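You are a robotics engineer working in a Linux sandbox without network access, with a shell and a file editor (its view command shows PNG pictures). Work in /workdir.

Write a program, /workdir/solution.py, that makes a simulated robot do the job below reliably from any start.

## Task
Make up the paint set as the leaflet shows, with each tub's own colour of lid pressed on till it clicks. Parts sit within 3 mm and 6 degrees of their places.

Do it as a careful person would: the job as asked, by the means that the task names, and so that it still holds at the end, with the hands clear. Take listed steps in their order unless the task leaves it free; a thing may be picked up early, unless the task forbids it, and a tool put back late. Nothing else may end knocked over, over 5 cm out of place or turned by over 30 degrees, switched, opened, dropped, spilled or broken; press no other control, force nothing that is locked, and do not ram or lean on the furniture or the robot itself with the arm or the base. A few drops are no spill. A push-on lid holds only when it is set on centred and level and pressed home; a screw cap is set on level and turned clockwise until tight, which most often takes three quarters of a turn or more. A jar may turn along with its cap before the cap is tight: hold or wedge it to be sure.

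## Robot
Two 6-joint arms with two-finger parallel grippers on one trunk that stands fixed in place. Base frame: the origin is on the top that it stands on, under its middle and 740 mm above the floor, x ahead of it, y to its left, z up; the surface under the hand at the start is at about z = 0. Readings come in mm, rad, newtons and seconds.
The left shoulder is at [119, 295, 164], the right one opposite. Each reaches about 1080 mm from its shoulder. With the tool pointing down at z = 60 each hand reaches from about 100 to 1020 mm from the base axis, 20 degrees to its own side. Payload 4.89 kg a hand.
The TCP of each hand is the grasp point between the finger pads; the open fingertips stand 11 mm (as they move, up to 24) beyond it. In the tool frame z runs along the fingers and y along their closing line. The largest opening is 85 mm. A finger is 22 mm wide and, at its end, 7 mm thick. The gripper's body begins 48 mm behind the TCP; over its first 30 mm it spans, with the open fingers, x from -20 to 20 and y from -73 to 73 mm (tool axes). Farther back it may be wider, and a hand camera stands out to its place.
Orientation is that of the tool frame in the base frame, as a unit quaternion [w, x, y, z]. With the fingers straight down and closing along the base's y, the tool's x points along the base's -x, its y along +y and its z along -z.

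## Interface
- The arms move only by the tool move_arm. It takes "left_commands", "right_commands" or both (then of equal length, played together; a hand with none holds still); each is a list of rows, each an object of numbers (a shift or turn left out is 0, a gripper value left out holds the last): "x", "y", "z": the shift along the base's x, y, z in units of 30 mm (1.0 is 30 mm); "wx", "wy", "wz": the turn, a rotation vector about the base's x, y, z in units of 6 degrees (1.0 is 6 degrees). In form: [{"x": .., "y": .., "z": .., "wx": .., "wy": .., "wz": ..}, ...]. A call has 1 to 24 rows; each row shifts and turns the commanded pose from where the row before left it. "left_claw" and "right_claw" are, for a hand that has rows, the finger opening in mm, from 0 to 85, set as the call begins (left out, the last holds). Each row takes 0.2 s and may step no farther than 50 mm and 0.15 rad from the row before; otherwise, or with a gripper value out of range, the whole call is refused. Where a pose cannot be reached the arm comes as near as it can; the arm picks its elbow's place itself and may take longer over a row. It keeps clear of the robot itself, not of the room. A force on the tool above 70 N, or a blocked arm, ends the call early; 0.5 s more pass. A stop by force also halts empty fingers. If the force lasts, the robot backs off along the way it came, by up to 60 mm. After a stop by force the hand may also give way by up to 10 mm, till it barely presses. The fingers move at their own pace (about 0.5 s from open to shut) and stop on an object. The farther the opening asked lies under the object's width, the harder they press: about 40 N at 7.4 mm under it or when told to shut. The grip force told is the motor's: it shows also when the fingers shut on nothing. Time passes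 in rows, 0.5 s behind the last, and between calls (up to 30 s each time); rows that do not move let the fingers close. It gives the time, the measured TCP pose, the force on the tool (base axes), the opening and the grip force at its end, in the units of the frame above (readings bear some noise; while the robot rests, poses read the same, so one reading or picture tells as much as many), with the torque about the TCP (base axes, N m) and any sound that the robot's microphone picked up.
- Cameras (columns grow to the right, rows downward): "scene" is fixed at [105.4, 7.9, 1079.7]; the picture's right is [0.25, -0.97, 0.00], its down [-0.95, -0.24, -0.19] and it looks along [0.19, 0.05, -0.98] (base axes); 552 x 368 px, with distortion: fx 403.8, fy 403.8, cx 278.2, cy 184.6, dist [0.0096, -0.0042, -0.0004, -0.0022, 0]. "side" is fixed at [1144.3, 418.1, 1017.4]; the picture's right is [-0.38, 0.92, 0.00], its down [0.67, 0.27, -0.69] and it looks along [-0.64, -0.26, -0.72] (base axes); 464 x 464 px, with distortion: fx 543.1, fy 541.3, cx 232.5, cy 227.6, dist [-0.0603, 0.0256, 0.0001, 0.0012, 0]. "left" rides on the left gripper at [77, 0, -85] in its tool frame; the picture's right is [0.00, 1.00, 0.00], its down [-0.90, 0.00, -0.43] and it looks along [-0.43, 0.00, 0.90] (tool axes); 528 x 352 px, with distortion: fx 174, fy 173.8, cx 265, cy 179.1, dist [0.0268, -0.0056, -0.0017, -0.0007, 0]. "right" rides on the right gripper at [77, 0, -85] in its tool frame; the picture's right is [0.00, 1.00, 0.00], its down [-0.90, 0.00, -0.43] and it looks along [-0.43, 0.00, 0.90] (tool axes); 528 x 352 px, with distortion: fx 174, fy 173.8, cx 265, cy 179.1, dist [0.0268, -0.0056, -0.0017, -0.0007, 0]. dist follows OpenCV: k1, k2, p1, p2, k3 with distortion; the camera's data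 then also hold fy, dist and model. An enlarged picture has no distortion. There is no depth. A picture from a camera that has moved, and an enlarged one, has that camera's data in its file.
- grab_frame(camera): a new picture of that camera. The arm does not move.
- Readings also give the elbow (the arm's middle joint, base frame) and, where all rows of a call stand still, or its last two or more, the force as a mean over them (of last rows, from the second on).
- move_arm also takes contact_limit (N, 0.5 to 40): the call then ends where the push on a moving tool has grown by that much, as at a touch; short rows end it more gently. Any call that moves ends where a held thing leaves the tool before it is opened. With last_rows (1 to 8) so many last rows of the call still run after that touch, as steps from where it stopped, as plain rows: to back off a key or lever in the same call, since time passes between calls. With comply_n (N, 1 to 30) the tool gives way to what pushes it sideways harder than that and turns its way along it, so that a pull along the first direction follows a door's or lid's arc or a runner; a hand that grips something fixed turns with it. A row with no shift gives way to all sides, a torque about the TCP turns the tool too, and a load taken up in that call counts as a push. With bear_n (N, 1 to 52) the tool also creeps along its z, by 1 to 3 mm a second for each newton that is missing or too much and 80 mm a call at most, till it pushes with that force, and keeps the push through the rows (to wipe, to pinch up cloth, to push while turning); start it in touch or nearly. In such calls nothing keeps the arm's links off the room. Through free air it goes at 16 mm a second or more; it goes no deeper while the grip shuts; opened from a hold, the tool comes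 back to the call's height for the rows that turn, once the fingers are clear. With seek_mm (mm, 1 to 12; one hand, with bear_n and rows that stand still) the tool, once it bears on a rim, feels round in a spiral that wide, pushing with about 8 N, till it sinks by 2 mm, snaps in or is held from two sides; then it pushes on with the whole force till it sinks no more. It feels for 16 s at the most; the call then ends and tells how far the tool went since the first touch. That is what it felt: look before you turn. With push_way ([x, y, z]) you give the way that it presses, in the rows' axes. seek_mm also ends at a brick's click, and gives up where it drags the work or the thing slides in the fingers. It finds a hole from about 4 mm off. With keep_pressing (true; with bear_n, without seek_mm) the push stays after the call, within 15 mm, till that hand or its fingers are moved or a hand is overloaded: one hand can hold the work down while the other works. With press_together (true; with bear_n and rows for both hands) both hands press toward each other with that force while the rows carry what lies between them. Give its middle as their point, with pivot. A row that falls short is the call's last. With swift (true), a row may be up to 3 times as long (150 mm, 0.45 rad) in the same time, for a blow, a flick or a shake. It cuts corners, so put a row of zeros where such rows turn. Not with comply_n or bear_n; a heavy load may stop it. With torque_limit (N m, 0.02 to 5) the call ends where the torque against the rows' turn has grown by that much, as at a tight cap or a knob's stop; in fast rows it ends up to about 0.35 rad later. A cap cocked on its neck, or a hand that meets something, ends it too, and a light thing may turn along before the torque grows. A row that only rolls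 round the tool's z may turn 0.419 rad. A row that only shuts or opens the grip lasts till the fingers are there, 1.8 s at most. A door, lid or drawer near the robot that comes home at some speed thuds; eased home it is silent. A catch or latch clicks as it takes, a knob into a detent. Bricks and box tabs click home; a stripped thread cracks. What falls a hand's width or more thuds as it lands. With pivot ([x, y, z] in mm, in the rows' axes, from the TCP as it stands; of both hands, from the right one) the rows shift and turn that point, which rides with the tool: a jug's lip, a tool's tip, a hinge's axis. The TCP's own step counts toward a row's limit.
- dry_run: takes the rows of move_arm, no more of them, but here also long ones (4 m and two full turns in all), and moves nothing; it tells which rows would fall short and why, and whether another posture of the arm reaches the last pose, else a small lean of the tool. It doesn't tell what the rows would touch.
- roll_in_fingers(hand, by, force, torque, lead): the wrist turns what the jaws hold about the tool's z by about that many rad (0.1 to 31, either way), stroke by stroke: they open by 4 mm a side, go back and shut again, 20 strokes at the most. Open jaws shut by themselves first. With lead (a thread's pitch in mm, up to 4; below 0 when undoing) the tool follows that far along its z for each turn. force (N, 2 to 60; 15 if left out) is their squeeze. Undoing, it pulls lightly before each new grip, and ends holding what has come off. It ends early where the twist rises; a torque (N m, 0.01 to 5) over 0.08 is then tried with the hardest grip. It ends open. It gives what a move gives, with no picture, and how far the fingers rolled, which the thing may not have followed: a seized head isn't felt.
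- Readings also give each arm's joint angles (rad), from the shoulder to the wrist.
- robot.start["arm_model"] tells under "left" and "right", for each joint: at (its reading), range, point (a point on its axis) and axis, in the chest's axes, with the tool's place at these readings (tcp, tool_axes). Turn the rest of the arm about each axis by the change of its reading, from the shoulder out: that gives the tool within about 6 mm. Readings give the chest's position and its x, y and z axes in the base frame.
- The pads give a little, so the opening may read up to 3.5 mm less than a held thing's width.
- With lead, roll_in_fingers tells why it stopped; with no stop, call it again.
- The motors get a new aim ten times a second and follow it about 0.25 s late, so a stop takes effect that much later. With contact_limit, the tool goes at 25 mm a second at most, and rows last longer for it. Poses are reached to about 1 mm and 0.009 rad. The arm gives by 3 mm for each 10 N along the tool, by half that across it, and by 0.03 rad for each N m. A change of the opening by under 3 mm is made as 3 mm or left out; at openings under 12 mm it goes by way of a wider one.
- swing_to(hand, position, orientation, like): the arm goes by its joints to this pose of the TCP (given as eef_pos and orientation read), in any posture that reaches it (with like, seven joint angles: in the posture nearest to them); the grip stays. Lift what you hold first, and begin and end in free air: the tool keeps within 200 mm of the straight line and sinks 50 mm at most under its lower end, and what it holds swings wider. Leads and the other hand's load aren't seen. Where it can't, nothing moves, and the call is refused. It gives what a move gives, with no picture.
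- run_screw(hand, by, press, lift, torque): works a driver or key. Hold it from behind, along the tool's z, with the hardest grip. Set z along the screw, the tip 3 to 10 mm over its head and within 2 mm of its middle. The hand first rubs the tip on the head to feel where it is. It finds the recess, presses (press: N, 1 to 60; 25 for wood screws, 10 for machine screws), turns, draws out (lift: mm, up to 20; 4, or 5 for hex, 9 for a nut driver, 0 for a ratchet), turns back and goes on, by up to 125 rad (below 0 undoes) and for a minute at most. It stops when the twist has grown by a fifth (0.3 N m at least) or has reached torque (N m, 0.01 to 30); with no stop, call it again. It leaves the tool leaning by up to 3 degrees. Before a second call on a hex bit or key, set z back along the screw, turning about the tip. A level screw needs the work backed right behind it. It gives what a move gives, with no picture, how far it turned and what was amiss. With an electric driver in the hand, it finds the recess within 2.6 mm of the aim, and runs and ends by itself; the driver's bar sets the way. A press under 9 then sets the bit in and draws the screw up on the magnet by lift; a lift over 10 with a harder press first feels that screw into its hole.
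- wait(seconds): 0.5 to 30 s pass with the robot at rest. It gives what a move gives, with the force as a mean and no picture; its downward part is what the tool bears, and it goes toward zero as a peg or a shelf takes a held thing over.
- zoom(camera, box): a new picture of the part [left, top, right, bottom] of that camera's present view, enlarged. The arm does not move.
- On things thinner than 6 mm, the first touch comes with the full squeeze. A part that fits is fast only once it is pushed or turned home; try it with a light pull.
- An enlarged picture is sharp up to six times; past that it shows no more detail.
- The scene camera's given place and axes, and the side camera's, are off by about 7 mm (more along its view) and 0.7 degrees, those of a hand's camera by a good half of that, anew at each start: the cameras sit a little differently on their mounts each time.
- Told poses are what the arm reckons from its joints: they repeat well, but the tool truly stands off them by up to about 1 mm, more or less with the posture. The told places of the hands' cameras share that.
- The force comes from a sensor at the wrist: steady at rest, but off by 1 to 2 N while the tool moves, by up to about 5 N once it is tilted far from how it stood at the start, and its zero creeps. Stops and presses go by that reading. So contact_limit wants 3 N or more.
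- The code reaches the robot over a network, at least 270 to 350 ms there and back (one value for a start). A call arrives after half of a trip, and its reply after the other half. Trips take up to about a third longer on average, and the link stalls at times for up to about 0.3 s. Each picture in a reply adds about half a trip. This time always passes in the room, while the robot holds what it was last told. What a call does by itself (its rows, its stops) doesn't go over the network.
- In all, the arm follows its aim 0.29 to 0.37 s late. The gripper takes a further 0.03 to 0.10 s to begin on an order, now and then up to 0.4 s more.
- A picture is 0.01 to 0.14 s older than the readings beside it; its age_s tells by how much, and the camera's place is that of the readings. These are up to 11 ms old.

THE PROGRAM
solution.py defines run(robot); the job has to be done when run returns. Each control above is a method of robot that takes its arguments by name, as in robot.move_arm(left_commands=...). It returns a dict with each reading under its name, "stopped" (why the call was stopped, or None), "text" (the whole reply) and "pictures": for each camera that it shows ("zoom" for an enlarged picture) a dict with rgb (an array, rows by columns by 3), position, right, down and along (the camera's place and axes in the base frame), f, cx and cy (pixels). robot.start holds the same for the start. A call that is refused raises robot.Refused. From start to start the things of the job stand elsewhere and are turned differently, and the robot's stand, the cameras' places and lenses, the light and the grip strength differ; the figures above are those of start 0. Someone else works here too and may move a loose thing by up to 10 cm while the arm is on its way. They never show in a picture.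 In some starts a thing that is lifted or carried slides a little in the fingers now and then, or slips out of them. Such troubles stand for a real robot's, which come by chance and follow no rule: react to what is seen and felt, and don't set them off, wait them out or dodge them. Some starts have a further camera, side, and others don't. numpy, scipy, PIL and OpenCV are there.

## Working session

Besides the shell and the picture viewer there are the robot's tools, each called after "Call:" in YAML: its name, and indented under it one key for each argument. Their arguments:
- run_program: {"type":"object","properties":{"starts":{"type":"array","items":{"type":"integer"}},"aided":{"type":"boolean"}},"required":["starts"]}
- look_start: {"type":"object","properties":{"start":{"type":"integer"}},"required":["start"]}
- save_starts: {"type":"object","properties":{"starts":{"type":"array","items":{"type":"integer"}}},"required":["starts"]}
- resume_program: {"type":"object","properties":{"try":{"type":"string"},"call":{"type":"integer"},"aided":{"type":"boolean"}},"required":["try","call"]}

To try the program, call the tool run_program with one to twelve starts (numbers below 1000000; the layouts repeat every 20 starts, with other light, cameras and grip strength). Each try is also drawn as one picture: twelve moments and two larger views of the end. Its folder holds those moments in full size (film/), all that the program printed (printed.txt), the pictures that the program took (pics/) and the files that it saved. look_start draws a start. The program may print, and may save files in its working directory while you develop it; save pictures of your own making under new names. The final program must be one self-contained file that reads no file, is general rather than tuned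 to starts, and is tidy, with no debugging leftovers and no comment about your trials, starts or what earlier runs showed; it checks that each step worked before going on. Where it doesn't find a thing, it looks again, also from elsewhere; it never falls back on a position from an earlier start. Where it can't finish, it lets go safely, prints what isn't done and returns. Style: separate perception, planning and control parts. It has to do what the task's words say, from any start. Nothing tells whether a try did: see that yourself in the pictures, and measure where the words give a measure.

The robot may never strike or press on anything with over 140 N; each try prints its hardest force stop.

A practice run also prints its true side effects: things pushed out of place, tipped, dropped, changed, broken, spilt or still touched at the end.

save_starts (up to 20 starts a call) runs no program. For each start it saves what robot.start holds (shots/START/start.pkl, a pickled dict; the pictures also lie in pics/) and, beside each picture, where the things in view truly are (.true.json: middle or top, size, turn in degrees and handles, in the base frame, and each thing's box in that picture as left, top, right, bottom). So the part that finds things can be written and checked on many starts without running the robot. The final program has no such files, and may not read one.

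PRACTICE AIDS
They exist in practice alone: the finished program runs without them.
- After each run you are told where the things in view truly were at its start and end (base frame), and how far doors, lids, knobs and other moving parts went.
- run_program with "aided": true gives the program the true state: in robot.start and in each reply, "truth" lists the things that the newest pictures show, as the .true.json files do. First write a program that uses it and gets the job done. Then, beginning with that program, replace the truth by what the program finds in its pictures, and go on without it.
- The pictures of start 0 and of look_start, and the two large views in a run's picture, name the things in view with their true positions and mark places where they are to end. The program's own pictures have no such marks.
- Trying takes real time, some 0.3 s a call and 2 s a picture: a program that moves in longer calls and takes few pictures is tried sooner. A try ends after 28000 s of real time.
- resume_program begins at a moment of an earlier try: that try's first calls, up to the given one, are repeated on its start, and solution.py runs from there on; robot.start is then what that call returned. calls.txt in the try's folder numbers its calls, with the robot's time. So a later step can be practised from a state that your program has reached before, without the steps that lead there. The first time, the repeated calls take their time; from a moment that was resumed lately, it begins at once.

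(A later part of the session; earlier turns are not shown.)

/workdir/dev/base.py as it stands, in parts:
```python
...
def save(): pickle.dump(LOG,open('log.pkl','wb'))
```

Call:
run_program:
  starts: [154,155,156,157,158,159,160,161]

```text
start 154: the program ran to its end; ended at 587 s after 317 calls; force stops 0; side effects: none; picture: runs/034_start154/film.png
truly, at the start (base frame, mm): paint holder middle [293.0, -15.0, 19.0], turned -89.0 degrees; red paint tub middle [367.0, 313.0, 15.0], turned 27.0 degrees; orange paint tub middle [433.0, 148.0, 15.0], turned 48.0 degrees; yellow paint tub middle [148.0, 133.0, 15.0], turned 127.0 degrees; green paint tub middle [295.0, 280.0, 15.0], turned -95.0 degrees; blue paint tub middle [320.0, 206.0, 15.0], turned 41.0 degrees; purple paint tub middle [115.0, 255.0, 15.0], turned -95.0 degrees; chubby brush middle [445.0, -93.0, 83.0], turned -85.0 degrees; red tub lid middle [339.0, -349.0, 6.0], turned 51.0 degrees; orange tub lid middle [441.0, -240.0, 6.0], turned -69.0 degrees; yellow tub lid middle [188.0, -99.0, 6.0], turned -176.0 degrees; green tub lid middle [321.0, -201.0, 6.0], turned 62.0 degrees; blue tub lid middle [460.0, 9.0, 6.0], turned -148.0 degrees; purple tub lid middle [194.0, -191.0, 6.0], turned -167.0 degrees; leaflet middle [632.0, 36.0, 133.0], turned -87.0 degrees; brush block middle [445.0, -93.0, 18.0], turned -85.0 degrees
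truly, at the end (base frame, mm): paint holder middle [294.0, -15.0, 19.0], turned -89.0 degrees; red paint tub middle [324.0, 67.0, 23.0], turned 12.0 degrees; orange paint tub middle [324.0, 9.0, 23.0], turned 48.0 degrees; yellow paint tub middle [325.0, -48.0, 23.0], turned 98.0 degrees; green paint tub middle [263.0, 67.0, 23.0], turned -110.0 degrees; blue paint tub middle [264.0, 9.0, 23.0], turned 25.0 degrees; purple paint tub middle [264.0, -49.0, 23.0], turned -125.0 degrees; chubby brush middle [324.0, -104.0, 83.0], turned -101.0 degrees; red tub lid middle [324.0, 67.0, 37.0], turned 112.0 degrees; orange tub lid middle [324.0, 9.0, 37.0], turned -38.0 degrees; yellow tub lid middle [325.0, -48.0, 37.0], turned 169.0 degrees; green tub lid middle [263.0, 67.0, 37.0], turned 77.0 degrees; blue tub lid middle [264.0, 9.0, 37.0], turned -163.0 degrees; purple tub lid middle [264.0, -49.0, 37.0], turned -152.0 degrees
The paint set is made up.

start 155: the program ran to its end; ended at 610 s after 342 calls; force stops 0; side effects: none; picture: runs/034_start155/film.png
truly, at the start (base frame, mm): paint holder middle [226.0, -64.0, 19.0], turned -7.0 degrees; red paint tub middle [524.0, 69.0, 15.0], turned 101.0 degrees; orange paint tub middle [212.0, 89.0, 15.0], turned 178.0 degrees; yellow paint tub middle [486.0, -4.0, 15.0], turned 69.0 degrees; green paint tub middle [389.0, 75.0, 15.0], turned -165.0 degrees; blue paint tub middle [240.0, 166.0, 15.0], turned -43.0 degrees; purple paint tub middle [375.0, 296.0, 15.0], turned 168.0 degrees; chubby brush middle [519.0, -164.0, 83.0], turned -81.0 degrees; red tub lid middle [415.0, -49.0, 6.0], turned 66.0 degrees; orange tub lid middle [385.0, -182.0, 6.0], turned -165.0 degrees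; yellow tub lid middle [360.0, -349.0, 6.0], turned -54.0 degrees; green tub lid middle [430.0, -406.0, 6.0], turned -20.0 degrees; blue tub lid middle [413.0, -246.0, 6.0], turned -55.0 degrees; purple tub lid middle [512.0, -76.0, 6.0], turned -51.0 degrees; leaflet middle [686.0, 25.0, 133.0], turned -88.0 degrees; brush block middle [519.0, -164.0, 18.0], turned -81.0 degrees
truly, at the end (base frame, mm): paint holder middle [226.0, -65.0, 19.0], turned -7.0 degrees; red paint tub middle [149.0, -24.0, 23.0], turned 56.0 degrees; orange paint tub middle [206.0, -32.0, 23.0], turned 163.0 degrees; yellow paint tub middle [264.0, -40.0, 23.0], turned 54.0 degrees; green paint tub middle [141.0, -84.0, 23.0], turned 165.0 degrees; blue paint tub middle [198.0, -92.0, 23.0], turned -73.0 degrees; purple paint tub middle [256.0, -99.0, 23.0], turned 123.0 degrees; chubby brush middle [319.0, -47.0, 83.0], turned -51.0 degrees; red tub lid middle [149.0, -24.0, 37.0], turned 51.0 degrees; orange tub lid middle [206.0, -32.0, 37.0], turned -166.0 degrees; yellow tub lid middle [264.0, -40.0, 37.0], turned -39.0 degrees; green tub lid middle [141.0, -84.0, 37.0], turned 55.0 degrees; blue tub lid middle [198.0, -92.0, 37.0], turned -70.0 degrees; purple tub lid middle [256.0, -99.0, 37.0], turned -66.0 degrees
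Trouble: the fingers did not close on the yellow tub.
The paint set is made up.

start 156: the program ran to its end; ended at 593 s after 314 calls; force stops 0; side effects: none; picture: runs/034_start156/film.png
truly, at the start (base frame, mm): paint holder middle [360.0, 0.0, 19.0], turned -90.0 degrees; red paint tub middle [245.0, 25.0, 15.0], turned -147.0 degrees; orange paint tub middle [487.0, 255.0, 15.0], turned -152.0 degrees; yellow paint tub middle [221.0, 315.0, 15.0], turned 109.0 degrees; green paint tub middle [346.0, 206.0, 15.0], turned -110.0 degrees; blue paint tub middle [427.0, 169.0, 15.0], turned 28.0 degrees; purple paint tub middle [336.0, 310.0, 15.0], turned -89.0 degrees; chubby brush middle [400.0, -187.0, 83.0], turned -107.0 degrees; red tub lid middle [343.0, -330.0, 6.0], turned 150.0 degrees; orange tub lid middle [519.0, -172.0, 6.0], turned 163.0 degrees; yellow tub lid middle [598.0, -207.0, 6.0], turned 22.0 degrees; green tub lid middle [496.0, 69.0, 6.0], turned 36.0 degrees; blue tub lid middle [105.0, -178.0, 6.0], turned -137.0 degrees; purple tub lid middle [203.0, -48.0, 6.0], turned -135.0 degrees; leaflet middle [642.0, 133.0, 133.0], turned -91.0 degrees; brush block middle [400.0, -187.0, 18.0], turned -107.0 degrees
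truly, at the end (base frame, mm): paint holder middle [360.0, 0.0, 19.0], turned -90.0 degrees; red paint tub middle [390.0, 82.0, 23.0], turned -147.0 degrees; orange paint tub middle [390.0, 24.0, 23.0], turned -167.0 degrees; yellow paint tub middle [390.0, -34.0, 23.0], turned 79.0 degrees; green paint tub middle [330.0, 82.0, 23.0], turned -124.0 degrees; blue paint tub middle [330.0, 24.0, 23.0], turned 28.0 degrees; purple paint tub middle [330.0, -34.0, 23.0], turned -103.0 degrees; chubby brush middle [390.0, -90.0, 83.0], turned -106.0 degrees; red tub lid middle [390.0, 82.0, 37.0], turned -165.0 degrees; orange tub lid middle [390.0, 24.0, 37.0], turned -167.0 degrees; yellow tub lid middle [390.0, -34.0, 37.0], turned 52.0 degrees; green tub lid middle [330.0, 82.0, 37.0], turned 21.0 degrees; blue tub lid middle [330.0, 24.0, 37.0], turned -92.0 degrees; purple tub lid middle [330.0, -34.0, 37.0], turned -150.0 degrees
The paint set is made up.

start 157: the program ran to its end; ended at 615 s after 329 calls; force stops 0; side effects: none; picture: runs/034_start157/film.png
truly, at the start (base frame, mm): paint holder middle [277.0, -13.0, 19.0], turned 66.0 degrees; red paint tub middle [460.0, -21.0, 15.0], turned 52.0 degrees; orange paint tub middle [190.0, 208.0, 15.0], turned 92.0 degrees; yellow paint tub middle [440.0, 232.0, 15.0], turned 33.0 degrees; green paint tub middle [351.0, 192.0, 15.0], turned -60.0 degrees; blue paint tub middle [244.0, 193.0, 15.0], turned -121.0 degrees; purple paint tub middle [466.0, 75.0, 15.0], turned 4.0 degrees; chubby brush middle [437.0, -180.0, 83.0], turned -90.0 degrees; red tub lid middle [405.0, -331.0, 6.0], turned 112.0 degrees; orange tub lid middle [270.0, -236.0, 6.0], turned 85.0 degrees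; yellow tub lid middle [468.0, -269.0, 6.0], turned -146.0 degrees; green tub lid middle [365.0, -234.0, 6.0], turned -78.0 degrees; blue tub lid middle [103.0, -126.0, 6.0], turned 62.0 degrees; purple tub lid middle [313.0, -347.0, 6.0], turned 82.0 degrees; leaflet middle [610.0, 49.0, 133.0], turned -94.0 degrees; sealed thickener tub middle [670.0, 440.0, 40.0], turned -78.0 degrees
truly, at the end (base frame, mm): paint holder middle [277.0, -13.0, 19.0], turned 66.0 degrees; red paint tub middle [217.0, -76.0, 23.0], turned 66.0 degrees; orange paint tub middle [240.0, -22.0, 23.0], turned 25.0 degrees; yellow paint tub middle [264.0, 31.0, 23.0], turned -11.0 degrees; green paint tub middle [272.0, -100.0, 23.0], turned -76.0 degrees; blue paint tub middle [295.0, -47.0, 23.0], turned -136.0 degrees; purple paint tub middle [319.0, 7.0, 23.0], turned 3.0 degrees; chubby brush middle [285.0, 82.0, 83.0], turned -72.0 degrees; red tub lid middle [217.0, -76.0, 37.0], turned 112.0 degrees; orange tub lid middle [240.0, -22.0, 37.0], turned 84.0 degrees; yellow tub lid middle [264.0, 31.0, 37.0], turned -100.0 degrees; green tub lid middle [272.0, -100.0, 37.0], turned -65.0 degrees; blue tub lid middle [295.0, -47.0, 37.0], turned 94.0 degrees; purple tub lid middle [319.0, 7.0, 37.0], turned 82.0 degrees
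The paint set is made up.

start 158: the program ran to its end; ended at 661 s after 349 calls; force stops 0; side effects: none; picture: runs/034_start158/film.png
truly, at the start (base frame, mm): paint holder middle [260.0, 100.0, 19.0], turned -90.0 degrees; red paint tub middle [324.0, 319.0, 15.0], turned 68.0 degrees; orange paint tub middle [285.0, 441.0, 15.0], turned 72.0 degrees; yellow paint tub middle [414.0, 202.0, 15.0], turned 72.0 degrees; green paint tub middle [204.0, 404.0, 15.0], turned -19.0 degrees; blue paint tub middle [444.0, 335.0, 15.0], turned 31.0 degrees; purple paint tub middle [157.0, 40.0, 15.0], turned -87.0 degrees; chubby brush middle [406.0, 22.0, 83.0], turned -72.0 degrees; red tub lid middle [175.0, -265.0, 6.0], turned -27.0 degrees; orange tub lid middle [200.0, -93.0, 6.0], turned -29.0 degrees; yellow tub lid middle [201.0, 267.0, 6.0], turned -48.0 degrees; green tub lid middle [381.0, 110.0, 6.0], turned 35.0 degrees; blue tub lid middle [59.0, -75.0, 6.0], turned 173.0 degrees; purple tub lid middle [362.0, -92.0, 6.0], turned 92.0 degrees; sealed thickener tub middle [620.0, 640.0, 40.0], turned -78.0 degrees; leaflet middle [589.0, 123.0, 133.0], turned -88.0 degrees
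truly, at the end (base frame, mm): paint holder middle [260.0, 100.0, 19.0], turned -90.0 degrees; red paint tub middle [291.0, 181.0, 23.0], turned 68.0 degrees; orange paint tub middle [291.0, 124.0, 23.0], turned 72.0 degrees; yellow paint tub middle [290.0, 66.0, 23.0], turned 57.0 degrees; green paint tub middle [231.0, 181.0, 23.0], turned -35.0 degrees; blue paint tub middle [231.0, 124.0, 23.0], turned 31.0 degrees; purple paint tub middle [231.0, 66.0, 23.0], turned -87.0 degrees; chubby brush middle [290.0, 10.0, 83.0], turned -87.0 degrees; red tub lid middle [291.0, 181.0, 37.0], turned -11.0 degrees; orange tub lid middle [291.0, 124.0, 37.0], turned -14.0 degrees; yellow tub lid middle [290.0, 66.0, 37.0], turned -63.0 degrees; green tub lid middle [231.0, 181.0, 37.0], turned 35.0 degrees; blue tub lid middle [231.0, 124.0, 37.0], turned -158.0 degrees; purple tub lid middle [231.0, 66.0, 37.0], turned 93.0 degrees
Trouble: the green tub slipped out of the fingers.
Trouble: the red lid slipped out of the fingers.
The paint set is made up.

start 159: the program ran to its end; ended at 673 s after 356 calls; force stops 0; side effects: none; picture: runs/034_start159/film.png
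truly, at the start (base frame, mm): paint holder middle [220.0, -8.0, 19.0], turned 168.0 degrees; red paint tub middle [476.0, 107.0, 15.0], turned -13.0 degrees; orange paint tub middle [417.0, 42.0, 15.0], turned 14.0 degrees; yellow paint tub middle [403.0, 255.0, 15.0], turned -10.0 degrees; green paint tub middle [506.0, 10.0, 15.0], turned 133.0 degrees; blue paint tub middle [472.0, 272.0, 15.0], turned -114.0 degrees; purple paint tub middle [172.0, 158.0, 15.0], turned 132.0 degrees; chubby brush middle [519.0, -97.0, 83.0], turned -116.0 degrees; red tub lid middle [417.0, -404.0, 6.0], turned -45.0 degrees; orange tub lid middle [297.0, -419.0, 6.0], turned -44.0 degrees; yellow tub lid middle [182.0, -280.0, 6.0], turned 50.0 degrees; green tub lid middle [378.0, -319.0, 6.0], turned -74.0 degrees; blue tub lid middle [624.0, -204.0, 6.0], turned -18.0 degrees; purple tub lid middle [441.0, -227.0, 6.0], turned 88.0 degrees; leaflet middle [686.0, 73.0, 133.0], turned -91.0 degrees; brush block middle [519.0, -97.0, 18.0], turned -116.0 degrees
truly, at the end (base frame, mm): paint holder middle [220.0, -8.0, 19.0], turned 168.0 degrees; red paint tub middle [294.0, -54.0, 23.0], turned -43.0 degrees; orange paint tub middle [238.0, -42.0, 23.0], turned -1.0 degrees; yellow paint tub middle [181.0, -30.0, 23.0], turned -87.0 degrees; green paint tub middle [307.0, 5.0, 23.0], turned 147.0 degrees; blue paint tub middle [250.0, 17.0, 23.0], turned -121.0 degrees; purple paint tub middle [194.0, 29.0, 23.0], turned 132.0 degrees; chubby brush middle [126.0, -19.0, 83.0], turned -71.0 degrees; red tub lid middle [294.0, -54.0, 37.0], turned 14.0 degrees; orange tub lid middle [238.0, -42.0, 37.0], turned -30.0 degrees; yellow tub lid middle [181.0, -30.0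, 37.0], turned 65.0 degrees; green tub lid middle [307.0, 5.0, 37.0], turned -14.0 degrees; blue tub lid middle [250.0, 17.0, 37.0], turned 56.0 degrees; purple tub lid middle [194.0, 29.0, 37.0], turned 118.0 degrees
Trouble: the yellow tub slipped out of the fingers.
Trouble: the orange lid slipped out of the fingers.
The paint set is made up.

start 160: the program ran to its end; ended at 602 s after 317 calls; force stops 0; side effects: none; picture: runs/034_start160/film.png
truly, at the start (base frame, mm): paint holder middle [357.0, 199.0, 19.0], turned 1.0 degrees; red paint tub middle [303.0, 315.0, 15.0], turned 59.0 degrees; orange paint tub middle [378.0, -36.0, 15.0], turned 112.0 degrees; yellow paint tub middle [442.0, 307.0, 15.0], turned -9.0 degrees; green paint tub middle [222.0, 56.0, 15.0], turned -45.0 degrees; blue paint tub middle [509.0, 329.0, 15.0], turned -153.0 degrees; purple paint tub middle [189.0, 285.0, 15.0], turned -6.0 degrees; chubby brush middle [491.0, -42.0, 83.0], turned -88.0 degrees; red tub lid middle [527.0, -210.0, 6.0], turned 110.0 degrees; orange tub lid middle [437.0, -267.0, 6.0], turned -3.0 degrees; yellow tub lid middle [299.0, -255.0, 6.0], turned -93.0 degrees; green tub lid middle [465.0, -119.0, 6.0], turned -68.0 degrees; blue tub lid middle [266.0, -15.0, 6.0], turned -130.0 degrees; purple tub lid middle [372.0, -126.0, 6.0], turned -69.0 degrees; brush block middle [491.0, -42.0, 18.0], turned -88.0 degrees; leaflet middle [658.0, 141.0, 133.0], turned -87.0 degrees
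truly, at the end (base frame, mm): paint holder middle [357.0, 198.0, 19.0], turned 2.0 degrees; red paint tub middle [275.0, 226.0, 23.0], turned 59.0 degrees; orange paint tub middle [333.0, 228.0, 23.0], turned 157.0 degrees; yellow paint tub middle [391.0, 229.0, 23.0], turned -10.0 degrees; green paint tub middle [277.0, 166.0, 23.0], turned -29.0 degrees; blue paint tub middle [335.0, 167.0, 23.0], turned 177.0 degrees; purple paint tub middle [393.0, 169.0, 23.0], turned -21.0 degrees; chubby brush middle [446.0, 230.0, 83.0], turned -58.0 degrees; red tub lid middle [275.0, 226.0, 37.0], turned 141.0 degrees; orange tub lid middle [333.0, 228.0, 37.0], turned 41.0 degrees; yellow tub lid middle [391.0, 229.0, 37.0], turned -50.0 degrees; green tub lid middle [277.0, 166.0, 37.0], turned -37.0 degrees; blue tub lid middle [335.0, 167.0, 37.0], turned -99.0 degrees; purple tub lid middle [393.0, 169.0, 37.0], turned -39.0 degrees
The paint set is made up.

start 161: the program ran to its end; ended at 566 s after 311 calls; force stops 0; side effects: none; picture: runs/034_start161/film.png
truly, at the start (base frame, mm): paint holder middle [188.0, 152.0, 19.0], turned 150.0 degrees; red paint tub middle [444.0, 269.0, 15.0], turned 7.0 degrees; orange paint tub middle [181.0, 385.0, 15.0], turned 114.0 degrees; yellow paint tub middle [395.0, 345.0, 15.0], turned 78.0 degrees; green paint tub middle [205.0, 309.0, 15.0], turned -95.0 degrees; blue paint tub middle [383.0, 130.0, 15.0], turned -116.0 degrees; purple paint tub middle [465.0, 162.0, 15.0], turned 65.0 degrees; chubby brush middle [400.0, 4.0, 83.0], turned -110.0 degrees; red tub lid middle [119.0, -40.0, 6.0], turned 165.0 degrees; orange tub lid middle [506.0, -110.0, 6.0], turned -179.0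 degrees; yellow tub lid middle [291.0, -60.0, 6.0], turned -67.0 degrees; green tub lid middle [535.0, -2.0, 6.0], turned 143.0 degrees; blue tub lid middle [441.0, -198.0, 6.0], turned -83.0 degrees; purple tub lid middle [253.0, -173.0, 6.0], turned 42.0 degrees; sealed thickener tub middle [670.0, 640.0, 40.0], turned -78.0 degrees; leaflet middle [634.0, 255.0, 133.0], turned -93.0 degrees
truly, at the end (base frame, mm): paint holder middle [188.0, 152.0, 19.0], turned 150.0 degrees; red paint tub middle [244.0, 85.0, 23.0], turned 7.0 degrees; orange paint tub middle [194.0, 113.0, 23.0], turned 100.0 degrees; yellow paint tub middle [143.0, 143.0, 23.0], turned 18.0 degrees; green paint tub middle [274.0, 138.0, 23.0], turned -110.0 degrees; blue paint tub middle [223.0, 166.0, 23.0], turned -100.0 degrees; purple paint tub middle [173.0, 195.0, 23.0], turned 95.0 degrees; chubby brush middle [95.0, 170.0, 83.0], turned -81.0 degrees; red tub lid middle [244.0, 85.0, 37.0], turned 165.0 degrees; orange tub lid middle [194.0, 113.0, 37.0], turned -134.0 degrees; yellow tub lid middle [143.0, 143.0, 37.0], turned -38.0 degrees; green tub lid middle [274.0, 138.0, 37.0], turned 158.0 degrees; blue tub lid middle [223.0, 166.0, 37.0], turned -23.0 degrees; purple tub lid middle [173.0, 195.0, 37.0], turned 86.0 degrees
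The paint set is made up.
```

```bash
cd /workdir && python3 - <<'E'
import glob
from PIL import Image, ImageDraw
ds=sorted(glob.glob('runs/030_start*')+glob.glob('runs/034_start*'))
o=Image.new('RGB',(5*352,4*235))
for i,d in enumerate(ds):
    f=sorted(glob.glob(d+'/pics/*_zoom.png'),key=lambda f:int(f.split('/')[-1].split('_')[0]))[-1]
    im=Image.open(f).convert('RGB').resize((352,235),Image.LANCZOS); ImageDraw.Draw(im).text((4,4),d[-3:],fill=(255,255,0))
    o.paste(im,(352*(i%5),235*(i//5)))
o.save('tmp/m.png')
E
cmp solution.py tmp/solution_v20.py && echo "final file = validated file"; head -22 solution.py; grep -n "^import\|^from" solution.py; grep -c "truth" solution.py
```

```text
final file = validated file
"""Make up the paint set: each tub into the ring of its colour, its lid clicked on, the brush into its socket.

Lengths are in mm, forces in N and angles in rad. Places are in the base frame unless said otherwise.
The parts of this file: geometry, models of the things and of the robot, perception, planning, control, the job.
"""
from contextlib import suppress
from dataclasses import dataclass
from functools import lru_cache
from itertools import chain, combinations, islice, product
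from operator import itemgetter
from typing import NamedTuple

import cv2
import numpy as np
from scipy.optimize import least_squares
from scipy.spatial.transform import Rotation

# ======================================================================================================================
# Geometry
# ======================================================================================================================

X, Y, Z = np.eye(3)
6:from contextlib import suppress
7:from dataclasses import dataclass
8:from functools import lru_cache
9:from itertools import chain, combinations, islice, product
10:from operator import itemgetter
11:from typing import NamedTuple
13:import cv2
14:import numpy as np
15:from scipy.optimize import least_squares
16:from scipy.spatial.transform import Rotation
0
```

View /workdir/tmp/m.png

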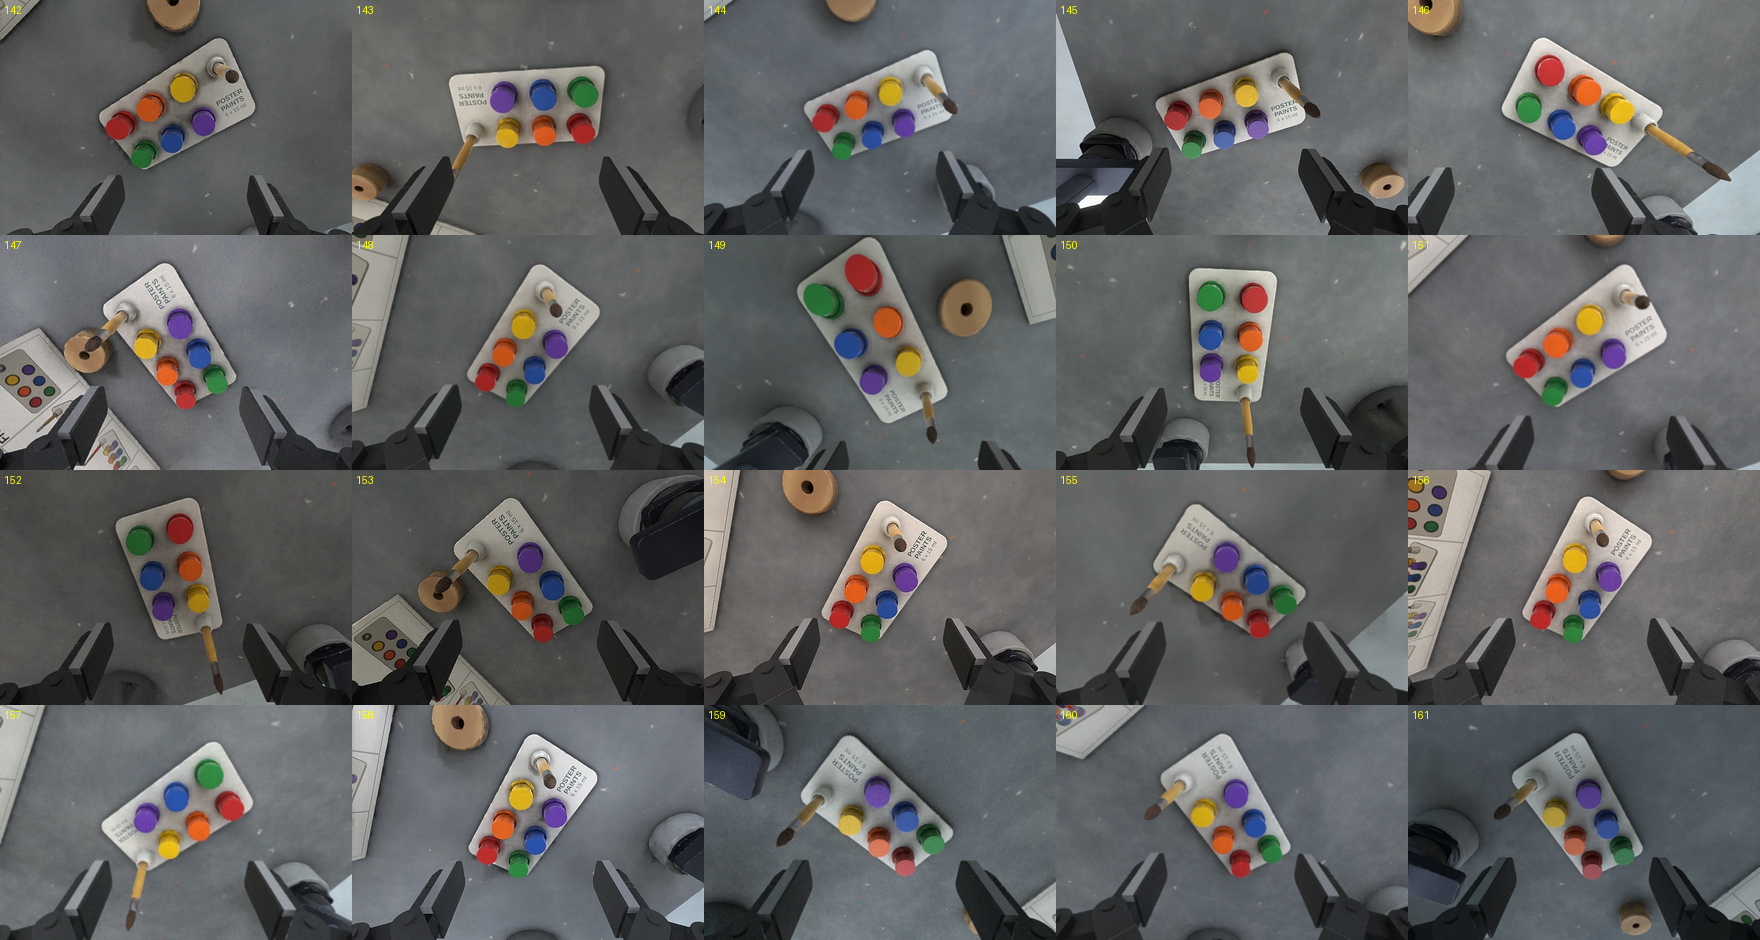

